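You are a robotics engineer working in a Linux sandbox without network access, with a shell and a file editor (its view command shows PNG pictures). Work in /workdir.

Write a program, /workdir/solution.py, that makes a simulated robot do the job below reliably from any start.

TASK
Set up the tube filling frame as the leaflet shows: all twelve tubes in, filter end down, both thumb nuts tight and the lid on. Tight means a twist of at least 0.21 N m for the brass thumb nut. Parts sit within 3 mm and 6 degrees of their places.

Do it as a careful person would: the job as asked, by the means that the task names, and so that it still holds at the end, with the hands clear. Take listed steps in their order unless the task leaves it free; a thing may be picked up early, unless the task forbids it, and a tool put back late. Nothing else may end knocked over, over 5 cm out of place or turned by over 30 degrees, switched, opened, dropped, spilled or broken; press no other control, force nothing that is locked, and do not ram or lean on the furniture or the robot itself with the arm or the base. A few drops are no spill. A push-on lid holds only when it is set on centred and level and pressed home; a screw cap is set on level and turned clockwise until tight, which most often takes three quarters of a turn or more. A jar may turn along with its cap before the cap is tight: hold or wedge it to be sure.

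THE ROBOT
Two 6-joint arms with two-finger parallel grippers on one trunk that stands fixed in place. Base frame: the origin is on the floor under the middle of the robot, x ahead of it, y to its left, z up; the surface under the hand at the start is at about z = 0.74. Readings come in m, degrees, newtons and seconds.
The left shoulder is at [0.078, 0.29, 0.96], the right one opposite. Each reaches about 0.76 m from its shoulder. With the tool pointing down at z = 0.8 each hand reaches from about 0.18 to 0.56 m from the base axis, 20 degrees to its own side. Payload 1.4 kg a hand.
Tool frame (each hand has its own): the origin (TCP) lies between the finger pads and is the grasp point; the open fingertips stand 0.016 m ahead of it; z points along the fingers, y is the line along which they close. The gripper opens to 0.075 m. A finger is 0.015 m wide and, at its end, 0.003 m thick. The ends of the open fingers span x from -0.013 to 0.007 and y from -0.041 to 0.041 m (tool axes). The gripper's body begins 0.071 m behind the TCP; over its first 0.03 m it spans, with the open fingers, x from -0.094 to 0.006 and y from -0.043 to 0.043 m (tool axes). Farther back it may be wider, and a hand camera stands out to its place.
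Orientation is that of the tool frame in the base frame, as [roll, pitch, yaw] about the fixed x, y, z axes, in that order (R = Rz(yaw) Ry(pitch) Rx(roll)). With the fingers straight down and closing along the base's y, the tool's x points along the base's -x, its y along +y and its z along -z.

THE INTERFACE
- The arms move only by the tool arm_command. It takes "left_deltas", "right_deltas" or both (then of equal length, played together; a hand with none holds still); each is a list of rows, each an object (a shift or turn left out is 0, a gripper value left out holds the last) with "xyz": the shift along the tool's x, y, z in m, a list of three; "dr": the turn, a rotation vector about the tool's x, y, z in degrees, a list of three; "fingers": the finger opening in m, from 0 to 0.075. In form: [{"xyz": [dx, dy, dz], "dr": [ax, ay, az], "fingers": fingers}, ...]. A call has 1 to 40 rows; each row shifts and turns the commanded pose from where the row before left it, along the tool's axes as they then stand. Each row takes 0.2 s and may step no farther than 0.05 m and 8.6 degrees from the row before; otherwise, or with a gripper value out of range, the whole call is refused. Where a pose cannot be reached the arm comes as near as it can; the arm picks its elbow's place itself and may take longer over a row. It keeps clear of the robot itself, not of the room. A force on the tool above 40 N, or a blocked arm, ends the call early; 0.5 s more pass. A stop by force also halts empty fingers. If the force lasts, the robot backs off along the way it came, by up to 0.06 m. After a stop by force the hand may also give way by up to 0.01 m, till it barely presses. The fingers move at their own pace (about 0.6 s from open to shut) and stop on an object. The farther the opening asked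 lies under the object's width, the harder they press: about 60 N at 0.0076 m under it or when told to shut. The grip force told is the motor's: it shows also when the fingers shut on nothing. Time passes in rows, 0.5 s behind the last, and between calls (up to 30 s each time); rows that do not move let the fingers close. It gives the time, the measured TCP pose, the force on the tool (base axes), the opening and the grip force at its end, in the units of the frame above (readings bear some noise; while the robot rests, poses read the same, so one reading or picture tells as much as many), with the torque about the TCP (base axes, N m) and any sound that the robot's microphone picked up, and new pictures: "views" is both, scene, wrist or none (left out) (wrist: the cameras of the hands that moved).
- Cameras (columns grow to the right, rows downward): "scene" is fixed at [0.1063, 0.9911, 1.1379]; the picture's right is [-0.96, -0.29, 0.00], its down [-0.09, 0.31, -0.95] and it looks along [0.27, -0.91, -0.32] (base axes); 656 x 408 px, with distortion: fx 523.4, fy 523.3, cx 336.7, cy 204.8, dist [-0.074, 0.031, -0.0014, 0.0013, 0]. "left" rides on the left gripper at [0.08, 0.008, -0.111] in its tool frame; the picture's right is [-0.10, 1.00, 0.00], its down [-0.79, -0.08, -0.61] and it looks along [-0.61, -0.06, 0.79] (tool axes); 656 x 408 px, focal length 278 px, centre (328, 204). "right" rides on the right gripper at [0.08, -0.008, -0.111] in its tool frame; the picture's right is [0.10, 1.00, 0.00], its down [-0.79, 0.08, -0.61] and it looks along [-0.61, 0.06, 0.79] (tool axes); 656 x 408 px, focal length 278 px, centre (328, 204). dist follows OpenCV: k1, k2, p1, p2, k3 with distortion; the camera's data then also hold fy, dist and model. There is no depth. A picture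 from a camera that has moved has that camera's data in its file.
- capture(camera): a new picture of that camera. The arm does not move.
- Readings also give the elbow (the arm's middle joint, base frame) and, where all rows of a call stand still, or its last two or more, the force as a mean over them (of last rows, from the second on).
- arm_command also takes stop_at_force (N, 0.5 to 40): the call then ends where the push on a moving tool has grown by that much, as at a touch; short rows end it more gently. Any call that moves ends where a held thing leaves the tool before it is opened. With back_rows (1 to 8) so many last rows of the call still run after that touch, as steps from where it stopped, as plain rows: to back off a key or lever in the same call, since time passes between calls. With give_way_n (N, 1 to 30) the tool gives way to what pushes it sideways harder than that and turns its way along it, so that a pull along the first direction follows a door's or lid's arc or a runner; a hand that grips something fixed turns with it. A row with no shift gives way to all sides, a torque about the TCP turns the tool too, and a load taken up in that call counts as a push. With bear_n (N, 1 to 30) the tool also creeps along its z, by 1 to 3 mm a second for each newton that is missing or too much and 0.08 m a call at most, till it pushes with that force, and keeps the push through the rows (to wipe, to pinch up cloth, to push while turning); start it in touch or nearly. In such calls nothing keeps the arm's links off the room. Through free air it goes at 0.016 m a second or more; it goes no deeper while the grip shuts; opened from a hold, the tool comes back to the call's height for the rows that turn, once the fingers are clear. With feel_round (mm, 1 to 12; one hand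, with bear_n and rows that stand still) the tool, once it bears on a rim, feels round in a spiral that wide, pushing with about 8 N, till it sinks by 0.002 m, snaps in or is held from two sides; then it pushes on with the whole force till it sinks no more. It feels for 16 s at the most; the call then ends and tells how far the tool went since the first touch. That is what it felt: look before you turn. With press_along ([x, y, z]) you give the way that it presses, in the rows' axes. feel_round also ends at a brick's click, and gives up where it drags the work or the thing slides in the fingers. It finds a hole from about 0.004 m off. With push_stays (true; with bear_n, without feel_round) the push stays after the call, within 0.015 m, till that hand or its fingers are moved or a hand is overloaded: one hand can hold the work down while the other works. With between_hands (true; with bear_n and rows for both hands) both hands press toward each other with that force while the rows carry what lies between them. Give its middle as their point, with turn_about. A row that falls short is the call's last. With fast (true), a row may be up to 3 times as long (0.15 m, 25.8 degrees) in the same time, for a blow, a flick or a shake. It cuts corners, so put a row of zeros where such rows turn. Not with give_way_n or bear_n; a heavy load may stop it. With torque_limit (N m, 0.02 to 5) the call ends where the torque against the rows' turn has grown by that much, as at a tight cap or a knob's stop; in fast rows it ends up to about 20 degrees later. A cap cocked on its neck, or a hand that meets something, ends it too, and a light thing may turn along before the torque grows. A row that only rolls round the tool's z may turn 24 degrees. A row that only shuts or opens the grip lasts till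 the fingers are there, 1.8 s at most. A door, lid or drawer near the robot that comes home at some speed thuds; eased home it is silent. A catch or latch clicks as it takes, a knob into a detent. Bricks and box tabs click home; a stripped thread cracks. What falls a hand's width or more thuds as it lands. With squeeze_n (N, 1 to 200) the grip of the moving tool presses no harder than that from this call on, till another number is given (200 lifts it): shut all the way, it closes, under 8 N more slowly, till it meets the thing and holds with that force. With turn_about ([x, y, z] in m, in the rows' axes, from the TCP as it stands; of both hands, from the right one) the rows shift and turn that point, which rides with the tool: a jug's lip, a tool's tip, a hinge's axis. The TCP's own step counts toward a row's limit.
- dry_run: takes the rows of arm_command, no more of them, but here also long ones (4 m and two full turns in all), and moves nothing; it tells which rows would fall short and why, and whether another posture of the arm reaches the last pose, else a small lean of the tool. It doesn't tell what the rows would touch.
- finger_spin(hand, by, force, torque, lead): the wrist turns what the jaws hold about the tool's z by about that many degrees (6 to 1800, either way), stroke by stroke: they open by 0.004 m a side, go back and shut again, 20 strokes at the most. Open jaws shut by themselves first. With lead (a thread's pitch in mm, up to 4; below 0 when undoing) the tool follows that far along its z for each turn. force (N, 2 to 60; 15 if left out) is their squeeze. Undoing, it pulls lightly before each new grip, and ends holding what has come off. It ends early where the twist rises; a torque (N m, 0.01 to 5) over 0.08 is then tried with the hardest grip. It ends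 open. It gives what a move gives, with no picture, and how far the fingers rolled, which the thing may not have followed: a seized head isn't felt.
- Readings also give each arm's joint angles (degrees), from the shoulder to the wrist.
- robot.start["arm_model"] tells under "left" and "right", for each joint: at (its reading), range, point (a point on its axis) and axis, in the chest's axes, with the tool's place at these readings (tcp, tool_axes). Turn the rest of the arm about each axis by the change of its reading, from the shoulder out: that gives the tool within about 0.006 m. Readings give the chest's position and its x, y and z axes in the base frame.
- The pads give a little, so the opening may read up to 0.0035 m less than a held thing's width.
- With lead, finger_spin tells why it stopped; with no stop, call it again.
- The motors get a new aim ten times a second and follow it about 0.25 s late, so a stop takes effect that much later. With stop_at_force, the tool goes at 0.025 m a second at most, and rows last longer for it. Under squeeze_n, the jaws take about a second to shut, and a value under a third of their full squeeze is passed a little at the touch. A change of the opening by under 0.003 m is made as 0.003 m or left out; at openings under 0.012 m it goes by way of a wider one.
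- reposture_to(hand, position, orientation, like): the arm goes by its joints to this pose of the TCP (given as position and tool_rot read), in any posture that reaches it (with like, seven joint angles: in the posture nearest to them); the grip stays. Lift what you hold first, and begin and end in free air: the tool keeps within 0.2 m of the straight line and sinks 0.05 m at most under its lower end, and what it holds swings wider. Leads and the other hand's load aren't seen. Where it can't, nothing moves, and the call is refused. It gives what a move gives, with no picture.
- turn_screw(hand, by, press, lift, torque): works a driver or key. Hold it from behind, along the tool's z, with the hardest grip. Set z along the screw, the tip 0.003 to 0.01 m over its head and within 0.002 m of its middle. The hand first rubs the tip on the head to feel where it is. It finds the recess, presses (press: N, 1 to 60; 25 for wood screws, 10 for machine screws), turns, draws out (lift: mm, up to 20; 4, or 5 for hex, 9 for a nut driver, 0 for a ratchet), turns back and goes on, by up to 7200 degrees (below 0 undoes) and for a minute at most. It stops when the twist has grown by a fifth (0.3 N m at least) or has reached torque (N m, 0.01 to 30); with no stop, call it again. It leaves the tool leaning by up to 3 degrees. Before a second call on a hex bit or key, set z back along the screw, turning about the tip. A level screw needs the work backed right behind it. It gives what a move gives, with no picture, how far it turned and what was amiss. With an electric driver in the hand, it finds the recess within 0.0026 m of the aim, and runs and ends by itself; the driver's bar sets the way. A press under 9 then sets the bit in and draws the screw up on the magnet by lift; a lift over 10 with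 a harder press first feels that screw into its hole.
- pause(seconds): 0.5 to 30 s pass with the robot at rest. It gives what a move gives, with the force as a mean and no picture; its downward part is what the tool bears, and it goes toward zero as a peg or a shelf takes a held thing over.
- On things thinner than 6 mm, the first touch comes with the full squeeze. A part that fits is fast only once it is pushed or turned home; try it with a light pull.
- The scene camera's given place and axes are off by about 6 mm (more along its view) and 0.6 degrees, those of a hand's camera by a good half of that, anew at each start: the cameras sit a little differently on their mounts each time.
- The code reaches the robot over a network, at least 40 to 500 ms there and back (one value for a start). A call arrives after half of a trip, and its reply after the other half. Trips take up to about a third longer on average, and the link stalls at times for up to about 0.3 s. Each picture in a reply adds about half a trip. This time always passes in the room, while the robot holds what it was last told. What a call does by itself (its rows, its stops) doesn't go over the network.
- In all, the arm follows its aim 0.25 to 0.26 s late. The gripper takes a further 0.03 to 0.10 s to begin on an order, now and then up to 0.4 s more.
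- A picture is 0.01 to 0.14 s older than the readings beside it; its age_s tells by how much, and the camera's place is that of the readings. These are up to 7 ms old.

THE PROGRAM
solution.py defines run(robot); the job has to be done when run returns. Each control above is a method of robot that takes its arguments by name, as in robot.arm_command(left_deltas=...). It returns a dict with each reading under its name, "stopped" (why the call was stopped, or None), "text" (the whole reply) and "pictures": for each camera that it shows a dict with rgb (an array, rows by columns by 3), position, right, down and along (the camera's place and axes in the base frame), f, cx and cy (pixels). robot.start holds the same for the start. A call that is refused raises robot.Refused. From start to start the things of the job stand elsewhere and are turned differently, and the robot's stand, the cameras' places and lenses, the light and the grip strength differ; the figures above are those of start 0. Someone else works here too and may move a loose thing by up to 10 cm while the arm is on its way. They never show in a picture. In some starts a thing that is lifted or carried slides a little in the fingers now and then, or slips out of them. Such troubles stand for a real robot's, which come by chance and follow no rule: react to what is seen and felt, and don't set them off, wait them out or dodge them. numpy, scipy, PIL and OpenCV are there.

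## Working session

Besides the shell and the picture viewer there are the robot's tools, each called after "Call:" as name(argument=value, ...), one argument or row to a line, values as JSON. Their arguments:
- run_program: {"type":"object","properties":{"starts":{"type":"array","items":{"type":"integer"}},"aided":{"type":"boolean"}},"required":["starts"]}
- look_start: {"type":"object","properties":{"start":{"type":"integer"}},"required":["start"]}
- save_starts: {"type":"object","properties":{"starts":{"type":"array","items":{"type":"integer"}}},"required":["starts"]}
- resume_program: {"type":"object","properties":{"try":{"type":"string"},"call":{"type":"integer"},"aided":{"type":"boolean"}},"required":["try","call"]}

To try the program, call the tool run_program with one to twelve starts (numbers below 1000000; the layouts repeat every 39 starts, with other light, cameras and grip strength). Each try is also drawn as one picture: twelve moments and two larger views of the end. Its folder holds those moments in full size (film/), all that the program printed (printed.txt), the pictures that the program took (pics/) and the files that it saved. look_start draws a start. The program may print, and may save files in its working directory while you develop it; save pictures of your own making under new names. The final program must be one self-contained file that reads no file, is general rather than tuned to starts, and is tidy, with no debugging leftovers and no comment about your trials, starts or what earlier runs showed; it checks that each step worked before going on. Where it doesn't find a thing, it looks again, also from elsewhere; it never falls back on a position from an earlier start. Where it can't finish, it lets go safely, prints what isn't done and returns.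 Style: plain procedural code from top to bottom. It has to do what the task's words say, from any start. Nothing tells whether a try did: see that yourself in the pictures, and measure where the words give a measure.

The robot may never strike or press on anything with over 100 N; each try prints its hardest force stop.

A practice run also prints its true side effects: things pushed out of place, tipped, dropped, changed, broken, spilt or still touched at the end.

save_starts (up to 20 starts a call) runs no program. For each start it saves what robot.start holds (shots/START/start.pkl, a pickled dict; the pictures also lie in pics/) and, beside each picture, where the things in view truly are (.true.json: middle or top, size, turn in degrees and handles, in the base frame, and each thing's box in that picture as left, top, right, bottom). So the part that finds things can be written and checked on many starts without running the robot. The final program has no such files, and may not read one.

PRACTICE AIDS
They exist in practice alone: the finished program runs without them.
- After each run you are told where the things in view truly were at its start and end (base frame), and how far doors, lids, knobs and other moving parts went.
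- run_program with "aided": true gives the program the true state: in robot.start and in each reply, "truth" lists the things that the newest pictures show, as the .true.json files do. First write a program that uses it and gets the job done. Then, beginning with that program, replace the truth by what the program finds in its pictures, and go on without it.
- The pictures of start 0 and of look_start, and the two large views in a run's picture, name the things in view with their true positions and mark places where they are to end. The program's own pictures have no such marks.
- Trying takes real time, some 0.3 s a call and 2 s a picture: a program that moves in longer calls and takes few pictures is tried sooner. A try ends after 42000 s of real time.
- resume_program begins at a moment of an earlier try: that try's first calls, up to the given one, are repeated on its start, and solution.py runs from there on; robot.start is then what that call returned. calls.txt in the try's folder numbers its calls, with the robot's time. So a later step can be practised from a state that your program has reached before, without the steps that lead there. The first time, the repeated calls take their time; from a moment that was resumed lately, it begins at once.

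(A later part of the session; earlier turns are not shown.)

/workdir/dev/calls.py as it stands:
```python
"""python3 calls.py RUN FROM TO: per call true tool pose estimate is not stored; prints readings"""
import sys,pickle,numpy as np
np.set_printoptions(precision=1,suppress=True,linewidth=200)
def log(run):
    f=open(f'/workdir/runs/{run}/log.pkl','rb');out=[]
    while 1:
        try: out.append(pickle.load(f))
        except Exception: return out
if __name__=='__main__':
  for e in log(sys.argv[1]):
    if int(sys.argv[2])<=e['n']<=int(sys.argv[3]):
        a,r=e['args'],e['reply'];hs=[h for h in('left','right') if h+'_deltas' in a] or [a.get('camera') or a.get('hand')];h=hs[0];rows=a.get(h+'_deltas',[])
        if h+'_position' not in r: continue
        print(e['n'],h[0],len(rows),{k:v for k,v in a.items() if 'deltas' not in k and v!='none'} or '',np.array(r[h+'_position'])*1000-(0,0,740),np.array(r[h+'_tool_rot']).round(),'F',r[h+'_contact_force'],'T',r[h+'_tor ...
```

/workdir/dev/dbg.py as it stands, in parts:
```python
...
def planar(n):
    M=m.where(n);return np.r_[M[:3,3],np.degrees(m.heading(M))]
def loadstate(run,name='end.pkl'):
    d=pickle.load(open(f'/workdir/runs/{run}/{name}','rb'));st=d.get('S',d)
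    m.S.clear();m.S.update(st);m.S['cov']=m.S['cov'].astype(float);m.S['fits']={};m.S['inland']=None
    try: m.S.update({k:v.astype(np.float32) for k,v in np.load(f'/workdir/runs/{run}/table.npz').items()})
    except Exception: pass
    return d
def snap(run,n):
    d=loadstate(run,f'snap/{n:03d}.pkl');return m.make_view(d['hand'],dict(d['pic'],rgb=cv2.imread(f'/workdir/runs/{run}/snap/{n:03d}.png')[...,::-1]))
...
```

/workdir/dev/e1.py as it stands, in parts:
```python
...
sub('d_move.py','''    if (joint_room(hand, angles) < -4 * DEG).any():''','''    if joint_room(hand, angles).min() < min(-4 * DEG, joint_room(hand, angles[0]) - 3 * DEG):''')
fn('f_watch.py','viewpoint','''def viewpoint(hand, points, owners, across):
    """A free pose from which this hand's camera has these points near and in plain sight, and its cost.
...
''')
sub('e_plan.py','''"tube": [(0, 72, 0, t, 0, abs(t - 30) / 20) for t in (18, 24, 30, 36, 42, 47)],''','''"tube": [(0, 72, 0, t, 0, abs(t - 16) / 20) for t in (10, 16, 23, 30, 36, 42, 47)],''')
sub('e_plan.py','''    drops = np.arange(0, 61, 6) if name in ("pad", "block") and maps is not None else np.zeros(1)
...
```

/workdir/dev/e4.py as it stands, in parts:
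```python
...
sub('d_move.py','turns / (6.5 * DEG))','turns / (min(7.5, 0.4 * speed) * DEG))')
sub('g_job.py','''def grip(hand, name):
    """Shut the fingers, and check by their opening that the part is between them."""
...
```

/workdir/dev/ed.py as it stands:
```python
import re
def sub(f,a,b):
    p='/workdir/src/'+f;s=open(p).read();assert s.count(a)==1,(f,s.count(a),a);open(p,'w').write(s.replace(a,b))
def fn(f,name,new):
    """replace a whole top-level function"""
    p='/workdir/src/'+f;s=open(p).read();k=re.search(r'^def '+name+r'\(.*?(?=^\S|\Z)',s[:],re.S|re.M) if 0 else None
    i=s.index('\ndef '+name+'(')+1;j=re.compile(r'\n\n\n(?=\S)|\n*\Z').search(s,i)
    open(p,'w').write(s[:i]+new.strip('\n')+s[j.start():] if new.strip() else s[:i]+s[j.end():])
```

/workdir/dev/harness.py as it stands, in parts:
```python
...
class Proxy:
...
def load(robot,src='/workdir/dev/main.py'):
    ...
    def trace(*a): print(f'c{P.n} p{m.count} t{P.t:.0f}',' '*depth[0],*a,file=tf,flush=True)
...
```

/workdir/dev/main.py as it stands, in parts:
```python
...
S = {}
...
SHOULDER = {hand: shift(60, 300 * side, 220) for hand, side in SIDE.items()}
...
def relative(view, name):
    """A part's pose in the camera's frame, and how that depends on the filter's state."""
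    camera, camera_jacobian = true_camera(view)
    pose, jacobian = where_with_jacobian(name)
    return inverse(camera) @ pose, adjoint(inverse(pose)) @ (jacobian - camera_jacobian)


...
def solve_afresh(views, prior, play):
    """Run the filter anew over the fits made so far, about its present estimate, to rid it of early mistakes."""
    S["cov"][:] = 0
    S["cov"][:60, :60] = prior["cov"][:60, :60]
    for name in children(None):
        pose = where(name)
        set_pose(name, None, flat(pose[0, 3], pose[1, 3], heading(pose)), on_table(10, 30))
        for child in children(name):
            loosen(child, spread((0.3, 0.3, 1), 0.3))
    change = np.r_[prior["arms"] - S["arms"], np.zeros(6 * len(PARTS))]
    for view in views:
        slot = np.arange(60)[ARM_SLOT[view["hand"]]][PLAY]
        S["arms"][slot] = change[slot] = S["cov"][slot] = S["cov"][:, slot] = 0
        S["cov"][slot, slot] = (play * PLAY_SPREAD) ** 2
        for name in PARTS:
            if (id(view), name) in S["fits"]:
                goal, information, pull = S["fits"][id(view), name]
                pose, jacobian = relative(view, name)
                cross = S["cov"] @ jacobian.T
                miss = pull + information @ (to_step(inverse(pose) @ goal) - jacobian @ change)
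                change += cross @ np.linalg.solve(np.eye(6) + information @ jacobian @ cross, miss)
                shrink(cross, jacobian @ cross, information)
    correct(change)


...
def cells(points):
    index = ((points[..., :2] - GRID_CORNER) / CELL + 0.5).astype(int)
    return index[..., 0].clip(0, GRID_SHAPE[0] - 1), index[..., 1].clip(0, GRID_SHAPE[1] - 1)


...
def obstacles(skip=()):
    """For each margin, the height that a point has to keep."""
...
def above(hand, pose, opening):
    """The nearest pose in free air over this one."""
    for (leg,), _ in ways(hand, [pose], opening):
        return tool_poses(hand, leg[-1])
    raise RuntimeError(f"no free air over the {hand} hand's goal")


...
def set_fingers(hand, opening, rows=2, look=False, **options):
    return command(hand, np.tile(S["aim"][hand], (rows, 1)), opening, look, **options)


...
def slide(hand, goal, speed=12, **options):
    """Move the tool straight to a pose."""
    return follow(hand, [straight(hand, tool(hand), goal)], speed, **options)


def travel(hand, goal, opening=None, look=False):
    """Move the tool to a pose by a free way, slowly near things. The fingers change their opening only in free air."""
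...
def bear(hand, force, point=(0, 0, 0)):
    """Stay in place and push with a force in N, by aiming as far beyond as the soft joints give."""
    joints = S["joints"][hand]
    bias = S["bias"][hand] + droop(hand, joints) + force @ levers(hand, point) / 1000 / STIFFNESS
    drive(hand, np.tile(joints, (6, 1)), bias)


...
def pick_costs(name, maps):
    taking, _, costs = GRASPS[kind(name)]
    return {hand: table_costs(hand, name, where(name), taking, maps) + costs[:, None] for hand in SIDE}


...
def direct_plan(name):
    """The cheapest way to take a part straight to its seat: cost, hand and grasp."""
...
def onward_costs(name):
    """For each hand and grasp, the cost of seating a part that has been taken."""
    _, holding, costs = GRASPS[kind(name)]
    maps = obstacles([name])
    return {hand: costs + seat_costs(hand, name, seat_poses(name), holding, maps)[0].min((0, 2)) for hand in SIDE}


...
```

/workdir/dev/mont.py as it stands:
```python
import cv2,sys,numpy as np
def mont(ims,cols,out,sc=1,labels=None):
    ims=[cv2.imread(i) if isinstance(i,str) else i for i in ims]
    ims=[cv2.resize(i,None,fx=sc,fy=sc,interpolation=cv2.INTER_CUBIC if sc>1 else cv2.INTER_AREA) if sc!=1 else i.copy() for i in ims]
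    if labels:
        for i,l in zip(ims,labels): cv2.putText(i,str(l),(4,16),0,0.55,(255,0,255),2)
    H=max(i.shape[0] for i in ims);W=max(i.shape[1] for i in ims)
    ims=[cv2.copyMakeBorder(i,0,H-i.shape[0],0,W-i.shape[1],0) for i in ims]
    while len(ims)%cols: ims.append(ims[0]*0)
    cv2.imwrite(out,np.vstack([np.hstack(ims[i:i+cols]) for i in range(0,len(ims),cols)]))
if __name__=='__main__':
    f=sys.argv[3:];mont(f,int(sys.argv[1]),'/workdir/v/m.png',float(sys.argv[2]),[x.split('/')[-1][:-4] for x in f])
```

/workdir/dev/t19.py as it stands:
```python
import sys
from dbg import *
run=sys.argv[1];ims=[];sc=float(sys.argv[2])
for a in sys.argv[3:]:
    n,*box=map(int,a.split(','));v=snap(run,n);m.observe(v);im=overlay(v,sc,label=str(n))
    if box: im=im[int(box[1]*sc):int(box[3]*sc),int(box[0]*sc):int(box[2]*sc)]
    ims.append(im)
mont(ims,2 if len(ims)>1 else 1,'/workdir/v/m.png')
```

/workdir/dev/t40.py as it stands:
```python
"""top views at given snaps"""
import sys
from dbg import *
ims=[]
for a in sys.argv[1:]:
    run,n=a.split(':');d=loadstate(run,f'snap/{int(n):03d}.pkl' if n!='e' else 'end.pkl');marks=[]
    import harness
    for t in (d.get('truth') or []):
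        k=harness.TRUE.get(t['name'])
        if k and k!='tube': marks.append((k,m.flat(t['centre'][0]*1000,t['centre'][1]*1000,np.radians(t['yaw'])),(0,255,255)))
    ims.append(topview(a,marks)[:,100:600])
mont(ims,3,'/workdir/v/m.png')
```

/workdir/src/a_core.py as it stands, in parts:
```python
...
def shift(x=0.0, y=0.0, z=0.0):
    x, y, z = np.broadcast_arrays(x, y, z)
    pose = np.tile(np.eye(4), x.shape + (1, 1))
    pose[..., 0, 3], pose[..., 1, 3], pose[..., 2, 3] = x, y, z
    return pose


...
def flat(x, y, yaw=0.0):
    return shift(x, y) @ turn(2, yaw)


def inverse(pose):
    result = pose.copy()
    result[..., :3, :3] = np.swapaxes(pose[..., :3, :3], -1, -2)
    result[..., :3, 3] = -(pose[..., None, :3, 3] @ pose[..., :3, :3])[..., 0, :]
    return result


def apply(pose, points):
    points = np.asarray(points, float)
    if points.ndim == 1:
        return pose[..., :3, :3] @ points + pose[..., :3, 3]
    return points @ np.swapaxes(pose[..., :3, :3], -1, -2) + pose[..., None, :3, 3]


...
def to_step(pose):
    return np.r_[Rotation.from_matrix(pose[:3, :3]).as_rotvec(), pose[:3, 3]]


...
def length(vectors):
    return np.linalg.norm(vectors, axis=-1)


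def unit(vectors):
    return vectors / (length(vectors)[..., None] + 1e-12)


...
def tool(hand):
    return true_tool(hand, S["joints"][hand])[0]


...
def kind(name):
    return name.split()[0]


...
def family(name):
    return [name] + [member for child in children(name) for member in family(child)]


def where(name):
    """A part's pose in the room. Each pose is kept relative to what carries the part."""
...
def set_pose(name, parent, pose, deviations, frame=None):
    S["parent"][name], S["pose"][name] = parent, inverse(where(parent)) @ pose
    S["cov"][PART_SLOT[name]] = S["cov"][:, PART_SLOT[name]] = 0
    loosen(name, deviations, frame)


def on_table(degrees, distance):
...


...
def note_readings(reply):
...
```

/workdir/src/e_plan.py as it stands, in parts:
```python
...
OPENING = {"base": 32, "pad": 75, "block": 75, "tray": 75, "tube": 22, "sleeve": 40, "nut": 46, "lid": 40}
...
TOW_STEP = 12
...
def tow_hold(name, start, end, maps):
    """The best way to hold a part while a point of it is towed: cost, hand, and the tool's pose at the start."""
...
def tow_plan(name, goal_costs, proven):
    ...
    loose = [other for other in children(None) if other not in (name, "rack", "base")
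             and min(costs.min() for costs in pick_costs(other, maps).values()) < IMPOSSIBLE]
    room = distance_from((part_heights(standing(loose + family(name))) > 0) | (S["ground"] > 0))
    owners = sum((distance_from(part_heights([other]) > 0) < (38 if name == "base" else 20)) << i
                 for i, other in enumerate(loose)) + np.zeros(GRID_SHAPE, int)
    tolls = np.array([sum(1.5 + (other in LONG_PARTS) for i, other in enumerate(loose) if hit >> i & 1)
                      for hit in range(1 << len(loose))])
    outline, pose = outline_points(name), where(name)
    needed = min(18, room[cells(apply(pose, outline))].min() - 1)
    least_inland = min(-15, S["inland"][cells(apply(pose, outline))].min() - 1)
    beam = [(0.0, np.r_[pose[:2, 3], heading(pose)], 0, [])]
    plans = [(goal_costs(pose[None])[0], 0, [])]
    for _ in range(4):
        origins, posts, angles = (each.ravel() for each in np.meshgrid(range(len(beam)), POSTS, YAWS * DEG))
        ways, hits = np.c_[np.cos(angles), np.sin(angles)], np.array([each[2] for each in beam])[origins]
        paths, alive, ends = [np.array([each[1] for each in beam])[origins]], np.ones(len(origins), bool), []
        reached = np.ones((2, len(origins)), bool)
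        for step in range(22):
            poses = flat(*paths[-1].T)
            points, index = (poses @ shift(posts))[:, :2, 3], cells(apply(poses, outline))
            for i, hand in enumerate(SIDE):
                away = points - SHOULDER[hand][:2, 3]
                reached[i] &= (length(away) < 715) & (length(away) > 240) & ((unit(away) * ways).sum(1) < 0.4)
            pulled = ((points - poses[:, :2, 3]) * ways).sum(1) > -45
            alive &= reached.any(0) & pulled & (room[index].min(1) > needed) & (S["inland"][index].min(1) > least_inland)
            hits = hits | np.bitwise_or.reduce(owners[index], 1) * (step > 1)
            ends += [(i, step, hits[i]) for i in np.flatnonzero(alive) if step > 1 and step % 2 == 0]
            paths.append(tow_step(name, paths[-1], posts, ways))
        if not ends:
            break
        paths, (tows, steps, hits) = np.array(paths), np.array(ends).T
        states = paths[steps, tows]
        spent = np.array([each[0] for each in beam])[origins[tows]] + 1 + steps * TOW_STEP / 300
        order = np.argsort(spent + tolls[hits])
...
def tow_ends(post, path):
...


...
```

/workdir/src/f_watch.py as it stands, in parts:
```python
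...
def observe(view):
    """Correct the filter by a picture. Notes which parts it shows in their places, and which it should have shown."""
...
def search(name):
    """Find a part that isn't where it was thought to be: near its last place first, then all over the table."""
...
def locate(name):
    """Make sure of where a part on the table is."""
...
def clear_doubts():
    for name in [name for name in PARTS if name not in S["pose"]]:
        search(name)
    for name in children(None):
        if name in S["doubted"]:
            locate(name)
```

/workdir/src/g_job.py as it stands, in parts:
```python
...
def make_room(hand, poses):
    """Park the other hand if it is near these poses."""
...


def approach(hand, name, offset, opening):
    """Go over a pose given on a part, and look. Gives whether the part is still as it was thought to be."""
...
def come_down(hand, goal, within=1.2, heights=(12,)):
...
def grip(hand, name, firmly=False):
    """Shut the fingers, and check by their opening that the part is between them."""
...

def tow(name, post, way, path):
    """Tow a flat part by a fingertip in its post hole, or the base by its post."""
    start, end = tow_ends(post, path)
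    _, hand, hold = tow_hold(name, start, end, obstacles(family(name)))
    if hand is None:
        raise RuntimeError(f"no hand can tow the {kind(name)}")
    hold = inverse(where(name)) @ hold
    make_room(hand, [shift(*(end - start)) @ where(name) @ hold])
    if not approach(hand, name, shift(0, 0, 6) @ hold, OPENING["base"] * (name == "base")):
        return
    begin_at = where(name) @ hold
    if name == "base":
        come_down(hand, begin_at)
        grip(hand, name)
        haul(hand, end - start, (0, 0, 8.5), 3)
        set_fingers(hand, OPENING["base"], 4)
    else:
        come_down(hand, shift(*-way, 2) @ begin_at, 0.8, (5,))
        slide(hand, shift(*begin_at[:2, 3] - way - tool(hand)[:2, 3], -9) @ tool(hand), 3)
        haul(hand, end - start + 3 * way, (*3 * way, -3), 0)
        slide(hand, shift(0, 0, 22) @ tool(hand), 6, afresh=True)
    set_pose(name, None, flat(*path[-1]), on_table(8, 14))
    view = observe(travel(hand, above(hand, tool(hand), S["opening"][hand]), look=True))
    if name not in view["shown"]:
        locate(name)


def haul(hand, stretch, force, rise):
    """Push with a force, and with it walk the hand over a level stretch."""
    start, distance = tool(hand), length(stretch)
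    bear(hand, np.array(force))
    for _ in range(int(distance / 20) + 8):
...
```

View /workdir/v/m.png

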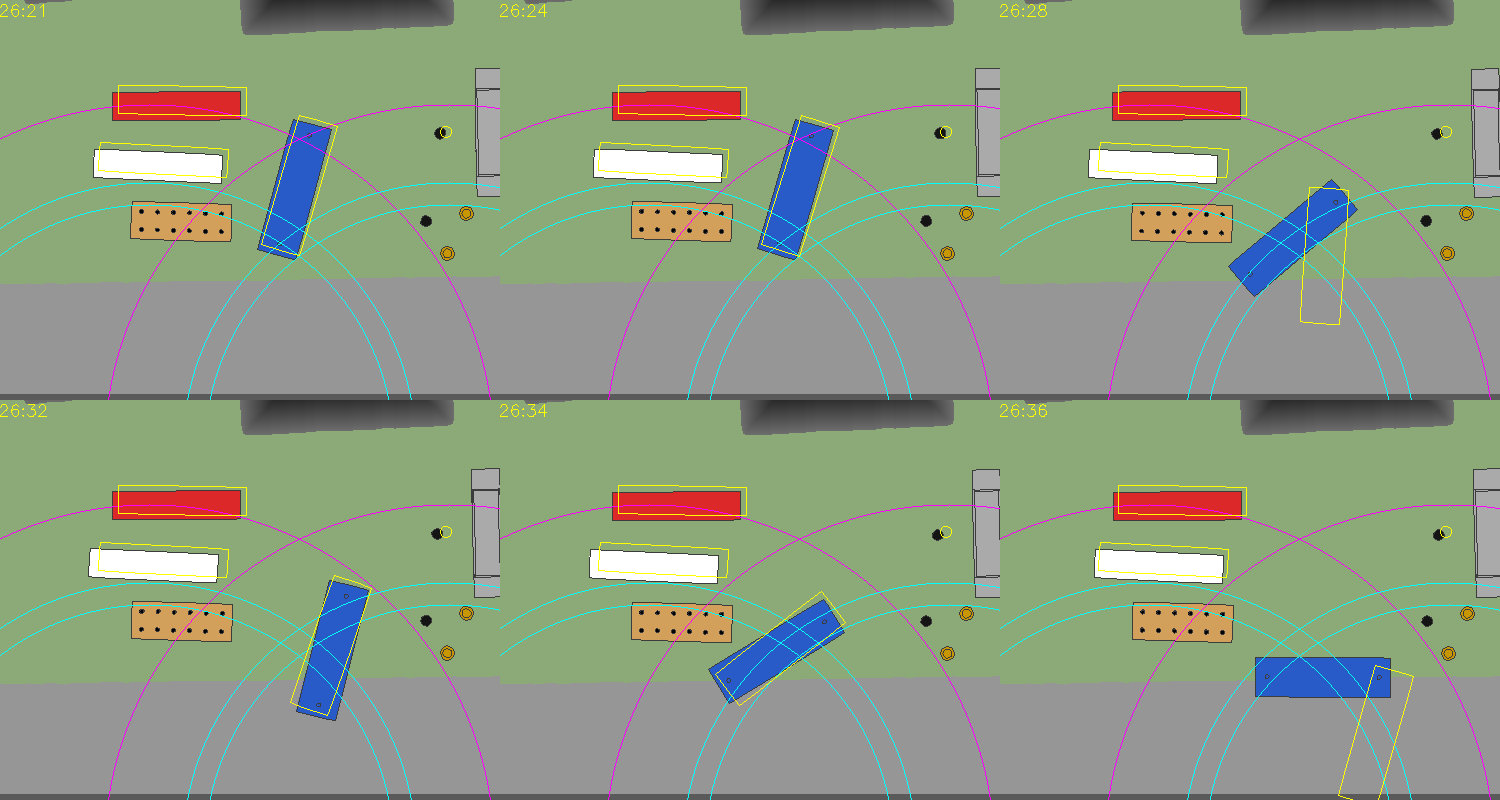

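```bash
cd /workdir/dev; python3 - <<'EOF'
import pickle
for n in range(21,31):
    d=pickle.load(open(f'/workdir/runs/036_start226/snap/{n:03d}.pkl','rb'));t=[x for x in d['truth'] if 'base' in x['name']]
    print(n,d['call'],d['hand'],[(x['centre'],x['yaw'],x['tilt']) for x in t],d['S']['pose']['base'][:2,3].round() if 'base' in d['S']['pose'] else None)
EOF
python3 calls.py 036_start226 54 59 | cut -c1-150; sed -n 30,60p ../runs/036_start226/trace.txt | grep "^c5[3-9]"; python3 t19.py 036_start226 1 25 26 27 28
```

```text
21 30 right [([0.588, 0.0, 0.816], 164.0, 0)] [580.  10.]
22 40 right [([0.587, -0.002, 0.816], 163.0, 0)] [551. -42.]
23 42 right [([0.587, -0.002, 0.816], 163.0, 0)] [551. -42.]
24 44 right [([0.587, -0.002, 0.816], 163.0, 0)] [580.   8.]
25 54 right [([0.586, -0.003, 0.816], 162.0, 0)] [549. -58.]
26 56 right [([0.506, -0.057, 0.831], 120.0, 7)] [549. -58.]
27 57 right [([0.487, -0.001, 0.818], 128.0, 1)] [549. -58.]
28 59 right [([0.447, -0.05, 0.814], 176.0, 1)] [483.  13.]
29 61 right [([0.447, -0.05, 0.814], 176.0, 1)] [483.  13.]
30 62 right [([0.447, -0.05, 0.814], 176.0, 1)] [483.  13.]
54 r 7 {'views': 'wrist'} [698.7 -37.7 100.2] [ 179.   53. -152.] F [0.1, 0.0, -3.1] T [0.02, -0.07, -0.03] o31.7 0.1 
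55 r 2  [699.8 -37.6 109.8] [ 179.   53. -152.] F [-0.5, -0.5, -3.0] T [0.01, -0.09, 0.02] o31.7 0.1 
56 r 13 {'views': 'wrist'} [ 556.3 -145.5  142. ] [-172.   27. -145.] F [13.4, -7.6, -4.5] T [0.44, 0.1, -0.21] o7.8 50.2 
57 r 6 {'views': 'wrist'} [550.9 -86.7 116.1] [-176.   26. -148.] F [5.3, -9.9, -1.7] T [0.9, 0.1, -0.16] o8.5 50.0 
58 r 6  [519.6 -72.3 175.4] [ 178.   21. -146.] F [-7.8, 0.8, -17.0] T [-0.4, -0.57, -0.08] o7.9 50.4 
59 r 6 {'views': 'wrist'} [550.6 -71.9 189.7] [ 177.   31. -150.] F [7.0, 3.2, 0.2] T [0.0, 0.06, 0.03] o31.8 0.0 
c54 p25 t178      see r 1 bad: block 
c54 p25 t178     locate base
c56 p26 t184      detect ({}) base <0,0,0> [549.  -57.6] 130
c56 p26 t184       = 0
c56 p26 t184      detect ({}) rack <0,0,0> [516.2 235.8] 130
c56 p26 t184       = 0
c56 p26 t184       see r 6 bad: base block pad rack t1 t10 t11 t12 t2 t4 
c57 p27 t187      detect ({}) base <0,0,0> [549.  -57.6] 130
c57 p27 t187       = 0.8
c57 p27 t187       see r 5 bad: t1 t10 t11 t12 t2 t3 t4 t5 t6 t7 t8 t9 
c57 p27 t187   tow_or_clear base ((-112,[-0.7 -0.7],#13)) ()
c57 p27 t187    tow base -112 [-0.7 -0.7] #13
c59 p28 t193     detect ({}) base <0,0,0> [483.   12.9] 130
c59 p28 t193      = 0
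c59 p28 t193      see r 14 bad: base block 
c59 p28 t193     locate base
```

View /workdir/v/m.png

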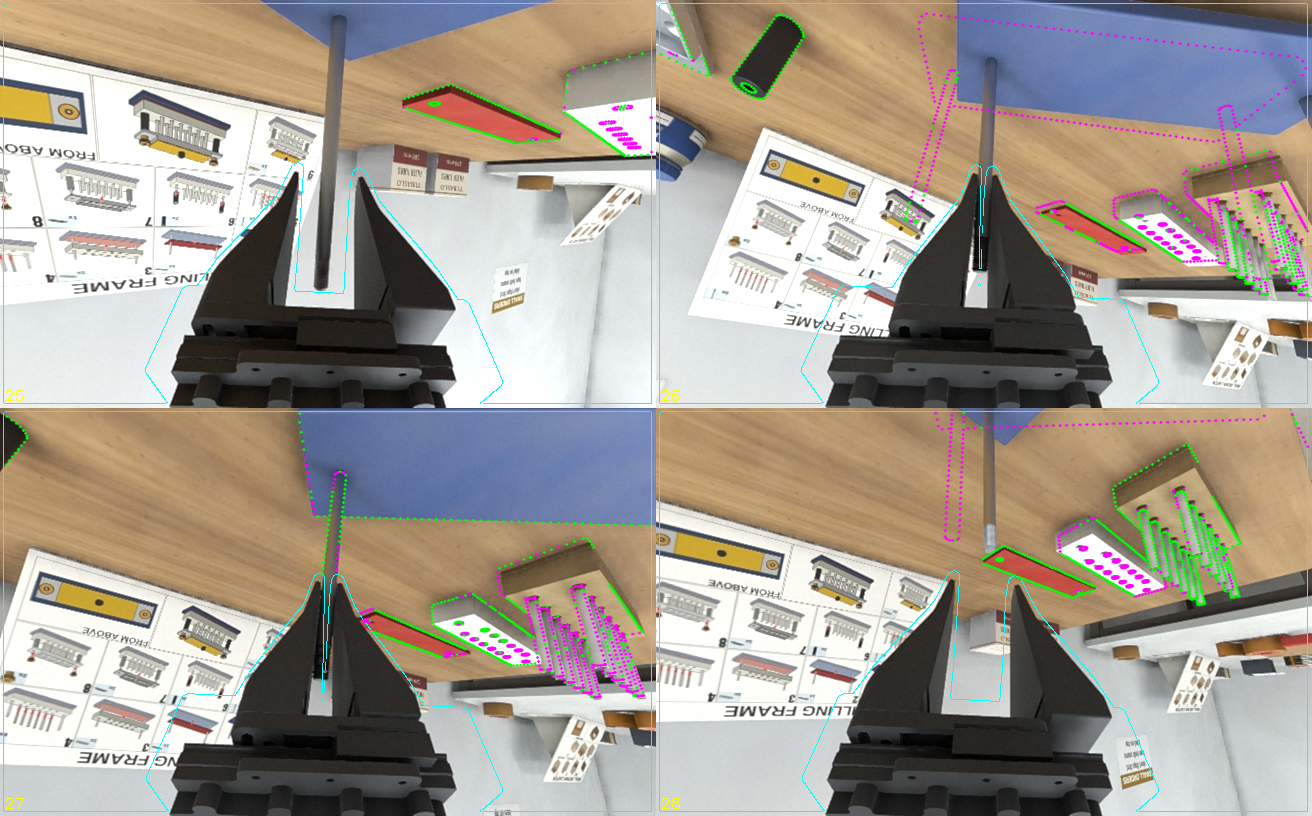

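```bash
cd /workdir/dev; cat > /tmp/e.py <<'EOF'
from ed import *
fn('g_job.py','tow','''
def tow(name, post, way, path):
    """Tow a flat part by a fingertip in its post hole, or the base by its post."""
    start, end = tow_ends(post, path)
    _, hand, hold = tow_hold(name, start, end, obstacles(family(name)))
    if hand is None:
        raise RuntimeError(f"no hand can tow the {kind(name)}")
    hold = inverse(where(name)) @ hold
    make_room(hand, [shift(*(end - start)) @ where(name) @ hold])
    if not approach(hand, name, shift(0, 0, 6) @ hold, OPENING["base"] * (name == "base")):
        return
    begin_at = where(name) @ hold
    if name == "base":
        come_down(hand, begin_at)
        grip(hand, name)
    else:
        come_down(hand, shift(*-way, 2) @ begin_at, 0.8, (5,))
        slide(hand, shift(*begin_at[:2, 3] - way - tool(hand)[:2, 3], -9) @ tool(hand), 3)
    try:
        haul(hand, end - start + 3 * way * (name != "base"), name == "base")
    finally:
        gone = (tool(hand) - begin_at)[:2, 3]
        pose = flat(*path[int(np.clip(gone @ way / TOW_STEP + 0.5, 0, len(path) - 1))])
        set_pose(name, None, shift(*start + gone - apply(pose, (post, 0, 0))[:2]) @ pose, on_table(8, 14))
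        if name == "base":
            set_fingers(hand, OPENING["base"], 4)
    if name != "base":
        slide(hand, shift(0, 0, 22) @ tool(hand), 6, afresh=True)
    if name not in observe(travel(hand, above(hand, tool(hand), S["opening"][hand]), look=True))["shown"]:
        locate(name)
''')
fn('g_job.py','haul','''
def haul(hand, stretch, lifting):
    """Walk the hand over a level stretch, lifting the end of what it grips or else pressing its fingertip in."""
    start, distance, way = tool(hand), length(stretch), unit(stretch)
    bear(hand, np.array((0, 0, 6) if lifting else (*3 * way, -3)))
    if lifting and (tool(hand) - start)[2, 3] < 7:
        bear(hand, np.array((0, 0, 8.5)))
    marks = [-np.inf] * 3 + [0]
    while marks[-1] < distance - 5 and marks[-1] > marks[-4] + 8:
        goal = shift(*min(distance, marks[-1] + 25) * way, 3 if lifting else (tool(hand) - start)[2, 3]) @ start
        slide(hand, goal, 8, rest=0)
        marks.append((tool(hand) - start)[:2, 3] @ way)
    if lifting:
        slide(hand, shift(0, 0, (start - tool(hand))[2, 3]) @ tool(hand), 8, rest=0)
    bear(hand, np.zeros(3))
''')
sub('e_plan.py','''    needed = min(18, room[cells(apply(pose, outline))].min() - 1)
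    least_inland = min(-15, S["inland"][cells(apply(pose, outline))].min() - 1)
''','''    needed = min(18, room[cells(apply(pose, outline))].min() - 1)
''')
sub('e_plan.py','''        reached = np.ones((2, len(origins)), bool)
''','''        reached, least_inland = np.ones((2, len(origins)), bool), -np.inf
''')
sub('e_plan.py','''            alive &= reached.any(0) & pulled & (room[index].min(1) > needed) & (S["inland"][index].min(1) > least_inland)
''','''            inland = S["inland"][index].min(1)
            alive &= reached.any(0) & pulled & (room[index].min(1) > needed) & (inland > least_inland)
            least_inland = np.maximum(least_inland, np.minimum(-12, inland - 3))
''')
sub('f_watch.py','''    for name in [name for name in PARTS if name not in S["pose"]]:
        search(name)
''','''    for name in PARTS:
        if name not in S["pose"]:
            search(name)
''')
EOF
PYTHONPATH=. python3 /tmp/e.py; python3 -c "import build"; grep -v "PRINT" ../runs/036_start224/trace.txt | grep "^c2[789][0-9]" | head -20 | cut -c1-140; python3 calls.py 036_start224 277 284 | cut -c1-120; python3 t19.py 036_start224 1 107 108 109 111
```

```text
c271 p103 t656      see r 3 bad:   held tray ok [367.1 -50.4 155.7]
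c271 p103 t656      err tray [0.4 0.4 4. ] side 0.7 top 4.3 F [ 5.4 -1.4 -3.7]
c272 p104 t659      see r 3 bad:   held tray ok [366.5 -50.9 139.1]
c272 p104 t659     watch_over right tray <0,0,125>
c273 p105 t662       see l 20 bad:   held tray ok [366.2 -50.8 139.3]
c273 p105 t662      err tray [ -0.4   0.6 -12.4] side 0.8 top -12.3 F [ 1.   0.5 -2. ]
c273 p105 t662     err tray [ -0.4   0.6 -12.4] side 0.8 top -12.3 F [ 1.   0.5 -2. ]
c274 p105 t665    let_go right tray base <367,-51,126> #6
c276 p106 t669      see r 8 bad: t5 t7 t9 
c276 p106 t669  persist advance nut 1
c276 p106 t669   pick right nut 1 (<1,-1,32>,<1,-1,32>)
c278 p107 t675     see r 4 bad: block pad tray 
c282 p107 t683    grip right nut 1
c284 p107 t689     RAISE the fingers met 0 mm instead of the nut
c284 p107 t689   recover
c286 p107 t693   pick right nut 1 (<1,-1,32>,<1,-1,32>)
c287 p108 t695    detect ({}) nut 1 <0,0,0> [473.7 -27.8] 130
c287 p108 t695     = 0
c287 p108 t695     see r 5 bad: block nut1 pad 
c287 p108 t695    locate nut 1
277 r 2  [368.2 -40.2 207. ] [-174.   39.  -82.] F [0.9, 1.0, -3.1] T [-0.01, -0.09, -0.03] o74.8 0.0 
278 r 19 {'views': 'wrist'} [473.7 -14.7 105. ] [-177.   12. -101.] F [4.4, 3.2, 0.2] T [0.0, 0.1, 0.02] o46.0 0.0 
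279 r 11  [472.4 -12.7  53.6] [-177.   13. -101.] F [-6.1, -4.9, 1.9] T [-0.02, 0.03, 0.04] o46.0 0.0 
280 r 1  [476.3 -13.   52.9] [-177.   13. -101.] F [1.2, 1.6, 0.4] T [-0.09, 0.02, 0.03] o46.0 0.1 
281 r 7  [476.9 -10.8  42.8] [-176.   13. -100.] F [-0.4, -0.2, 2.6] T [0.0, 0.09, -0.01] o46.0 0.1 
282 r 1  [477.1 -12.2  39.7] [-176.   13. -101.] F [-5.8, -4.0, 0.3] T [0.02, 0.06, -0.05] o46.0 0.0 
283 r 6 {'squeeze_n': 20} [479.1 -10.1  39.2] [-176.   13. -100.] F [-0.1, -0.2, 0.7] T [0.02, 0.02, -0.01] o0.0 32.6 
284 r 4  [479.2 -10.7  38.9] [-176.   13. -100.] F [-5.4, -3.7, 0.3] T [0.02, 0.03, -0.05] o46.2 0.1 
```

View /workdir/v/m.png

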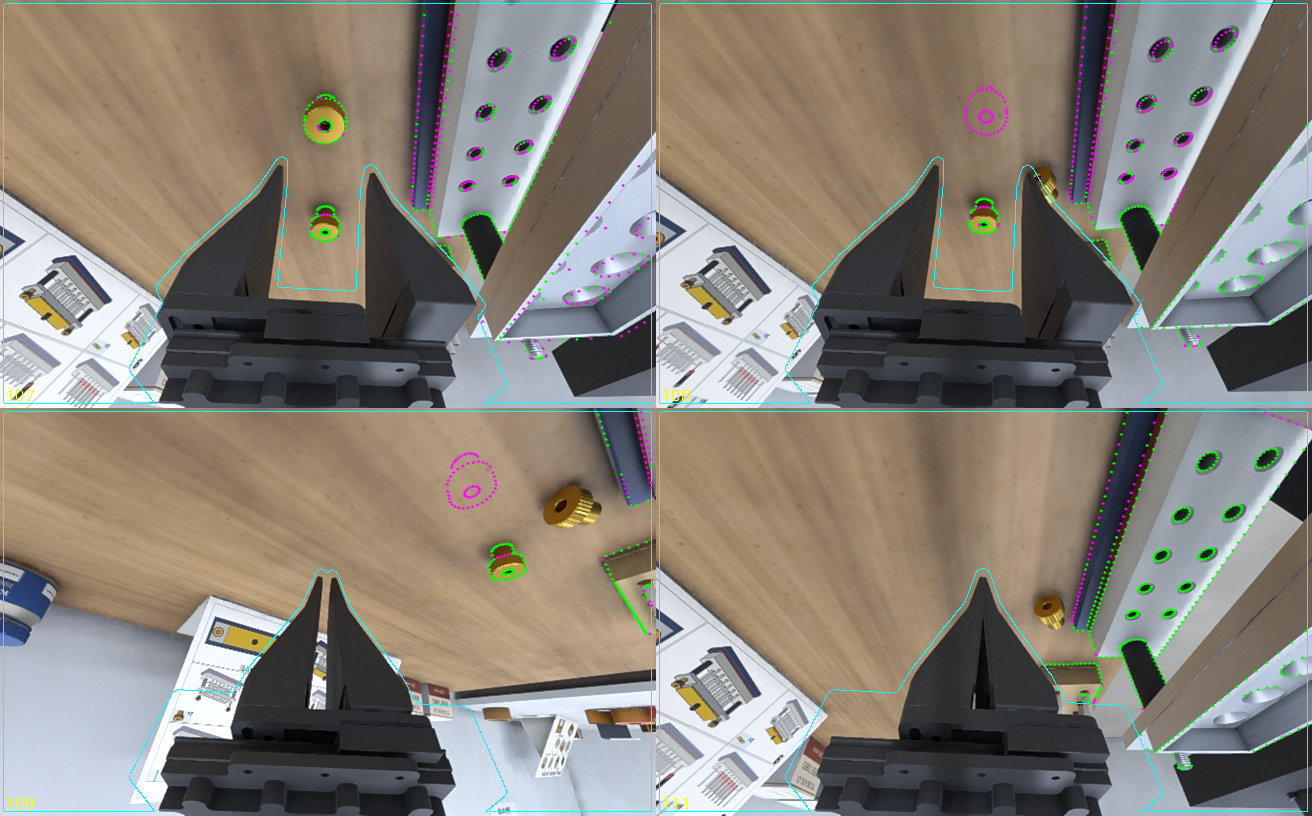

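```bash
cd /workdir/dev; cat > t41.py <<'EOF'
"""part in the tool frame at calls after a snap: t41 RUN snap part a b"""
import sys
from dbg import *
from calls import log
run,n,part=sys.argv[1],int(sys.argv[2]),sys.argv[3];v=snap(run,n);h=v['hand'];print('before',m.where(part)[:3,3]);m.picture=lambda h:{};m.observe(v);print('after',m.where(part)[:3,3],'sd',np.diag(m.relative(v,part)[1]@m.S['cov']@m.relative(v,part)[1].T)[3:]**.5)
for e in log(run):
    if int(sys.argv[4])<=e['n']<=int(sys.argv[5]) and 'left_position' in e['reply']:
        m.note_readings(e['reply']);print(e['n'],'tool in part(room axes)',m.tool(h)[:3,3]-m.where(part)[:3,3],'part z21 in tool',m.apply(m.inverse(m.tool(h))@m.where(part),(0,0,21.5)),np.degrees(m.S['joints'][h]))
EOF
python3 t41.py 036_start224 107 "nut 1" 279 284; ls ../runs/036_start224/film | head -20;  grep "^c28[0-9]\|^2[78][0-9] " ../runs/036_start224/calls.txt | cut -c1-150 | head; python3 - <<'EOF'
from calls import log
for e in log('036_start224'):
    if 281<=e['n']<=284: print([l for l in e['reply']['text'].split('\n') if not l.startswith(('left','right','chest','truth'))])
EOF
```

```text
before [473.5 -27.7  -0.2]
after [473.6 -27.7  -0.2] sd [0.2 0.1 0.3]
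279 tool in part(room axes) [-4.1 -1.5 46. ] part z21 in tool [ 1.6 -4.  24.5] [ 36.   57.7  60.7  50.5  -6.6 -42.3]
280 tool in part(room axes) [-0.4 -1.7 45.2] part z21 in tool [ 2.4 -0.1 23.6] [ 35.8  57.9  60.4  49.9  -6.6 -42.3]
281 tool in part(room axes) [ 0.2  0.4 34.9] part z21 in tool [ 2.8  0.1 13.1] [ 36.   58.6  61.6  47.6  -6.3 -42.4]
282 tool in part(room axes) [ 0.3 -1.  31.9] part z21 in tool [ 1.   0.5 10.4] [ 35.9  59.   61.5  47.5  -6.3 -42.4]
283 tool in part(room axes) [ 2.3  1.1 31.2] part z21 in tool [3.3 2.  9.3] [ 36.   59.3  61.   47.3  -6.2 -42.6]
284 tool in part(room axes) [ 2.4  0.5 31. ] part z21 in tool [2.7 2.2 9.1] [ 35.9  59.4  60.8  47.5  -6.2 -42.7]
00_0s.png
01_26s.png
02_81s.png
03_107s.png
04_142s.png
05_204s.png
06_259s.png
07_372s.png
08_466s.png
09_584s.png
10_806s.png
11_886s.png
270 655.8 s arm_command
271 656.1 s capture
272 659.4 s arm_command
273 662.4 s arm_command
274 664.8 s arm_command
275 666.6 s arm_command
276 668.9 s arm_command
277 670.5 s arm_command
278 675.1 s arm_command
279 678.5 s arm_command
['time_s: 681.7']
['time_s: 682.8']
['time_s: 687.2']
['time_s: 689.2']
```

```bash
cd /workdir/dev; python3 - <<'EOF'
import pickle
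for n in range(106,113):
    d=pickle.load(open(f'/workdir/runs/036_start224/snap/{n:03d}.pkl','rb'));t=[x for x in d['truth'] if 'nut' in x['name'] or 'base' in x['name']]
    print(n,d['call'],d['hand'],[(x['centre'],x['yaw'],x['tilt']) for x in t],[d['S']['pose'][k][:2,3].round() for k in('base','nut 1','nut 2') if k in d['S']['pose']])
EOF
cat > t42.py <<'EOF'
"""where each gripped part sat in the tool frame (first picture after the lift)"""
import sys,re,glob
from dbg import *
for tr in sorted(sum((glob.glob(f'/workdir/runs/{r}*/trace.txt') for r in sys.argv[2:]),[])):
    run=tr.split('/')[-2];L=open(tr).read().split('\n');out=[]
    for i,l in enumerate(L):
        if re.search(r'thread \w+ '+sys.argv[1],l):
            name=' '.join(l.split()[5:7]) if sys.argv[1] in('nut','tube','sleeve') else sys.argv[1]
            loadstate(run,f'snap/{int(l.split()[1][1:])+3:03d}.pkl')
            if m.S['parent'].get(name) in m.SIDE and 'hold' in m.S: out.append(str(m.to_step(m.S['pose'][name]@m.S['hold'][name])*np.r_[[57.3]*3,1,1,1]))
    print(run,*out)
EOF
python3 t42.py nut 036; python3 t42.py sleeve 036
```

```text
106 276 right [([0.368, -0.051, 0.816], 91.0, 0)] [array([367., -51.]), array([474., -28.]), array([494.,  89.])]
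107 278 right [([0.368, -0.051, 0.816], 91.0, 0)] [array([367., -51.]), array([474., -28.]), array([493.,  89.])]
108 287 right [([0.368, -0.051, 0.816], 91.0, 0)] [array([367., -51.]), array([474., -28.]), array([494.,  89.])]
109 288 right [([0.368, -0.051, 0.816], 91.0, 0)] [array([367., -51.]), array([474., -28.]), array([494.,  89.])]
110 289 right [([0.368, -0.051, 0.816], 91.0, 0)] [array([367., -51.]), array([474., -28.]), array([494.,  89.])]
111 290 right [([0.368, -0.051, 0.816], 91.0, 0)] [array([367., -51.]), array([494.,  89.])]
112 291 right [([0.368, -0.051, 0.816], 91.0, 0)] [array([367., -51.]), array([494.,  89.])]
036_start198 [-0.18 -0.32  0.83 -0.88  0.3  -1.31] [ 0.11 -0.61  0.52 -4.06  0.43 -1.44]
036_start199
036_start209 [-0.05 -0.49 -0.4   0.81  0.47  0.06] [-0.22 -0.5   0.22  2.76 -0.03  0.87]
036_start211 [ 0.15 -0.23 -0.15  2.38 -0.18 -1.41] [ 0.22 -0.2  -0.14  0.9  -0.1  -0.48]
036_start215 [ 0.37 -0.03  0.07 -2.33 -0.22  1.68]
036_start224
036_start226
036_start231
036_start198 [-0.32  0.03 -0.07  0.06  0.16 -1.18] [-0.1  -0.39 -0.29 -0.59 -0.47 -1.38]
036_start199
036_start209 [-0.03 -0.06  0.12 -1.27  0.26 -2.01] [-0.16 -0.49  0.29 -2.5   0.2  -1.49]
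036_start211 [-0.19 -0.48  0.13  0.37  0.18  1.39] [ 0.19  0.2   0.12  1.03 -0.24 -0.64]
036_start215 [ 0.12  0.    0.14 -0.84 -0.44 -1.14] [ 0.17  0.26  0.07 -0.16 -0.36  0.02]
036_start224 [-0.02 -0.29 -0.02 -0.28 -0.33 -2.08] [-0.04  0.17  0.08 -0.81 -0.21  0.  ]
036_start226
036_start231 [ 0.22  0.07 -0.29  0.37  0.34 -2.03] [-0.21 -0.15 -0.07 -1.35  0.12 -1.51]
```

```bash
cd /workdir/dev; python3 t40.py 036_start231:e 036_start215:e 036_start199:17; python3 - <<'EOF'
from dbg import *
for run,n in(('036_start231','tray'),('036_start215','nut 2')):
    loadstate(run);print(planar(n),[(h,m.length(m.where(n)[:2,3]-m.SHOULDER[h][:2,3]).round()) for h in m.SIDE],{h:c.min().round(1) for h,c in m.pick_costs(n,m.obstacles()).items()},{h:c.min().round(1) for h,c in m.onward_costs(n).items()},m.direct_plan(n)[:2])
    if n=='tray': print([m.length(m.apply(m.where(n),(x,0,0))[:2]-m.SHOULDER['right'][:2,3]) for x in m.POSTS])
EOF
```

```text
[ 799.41 -196.42    0.4    86.28] [('left', np.float64(891.0)), ('right', np.float64(747.0))] {'left': np.float64(52.8), 'right': np.float64(50.2)} {'left': np.float64(1.0), 'right': np.float64(1.0)} (np.float64(51.254120369156084), 'right')
[np.float64(732.1880086027493), np.float64(777.115832858558)]
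[ 771.94 -197.99   -0.26 -172.98] [('left', np.float64(869.0)), ('right', np.float64(719.0))] {'left': np.float64(50.8), 'right': np.float64(26.4)} {'left': np.float64(1.2), 'right': np.float64(60.7)} (np.float64(51.21821396352237), 'left')
```

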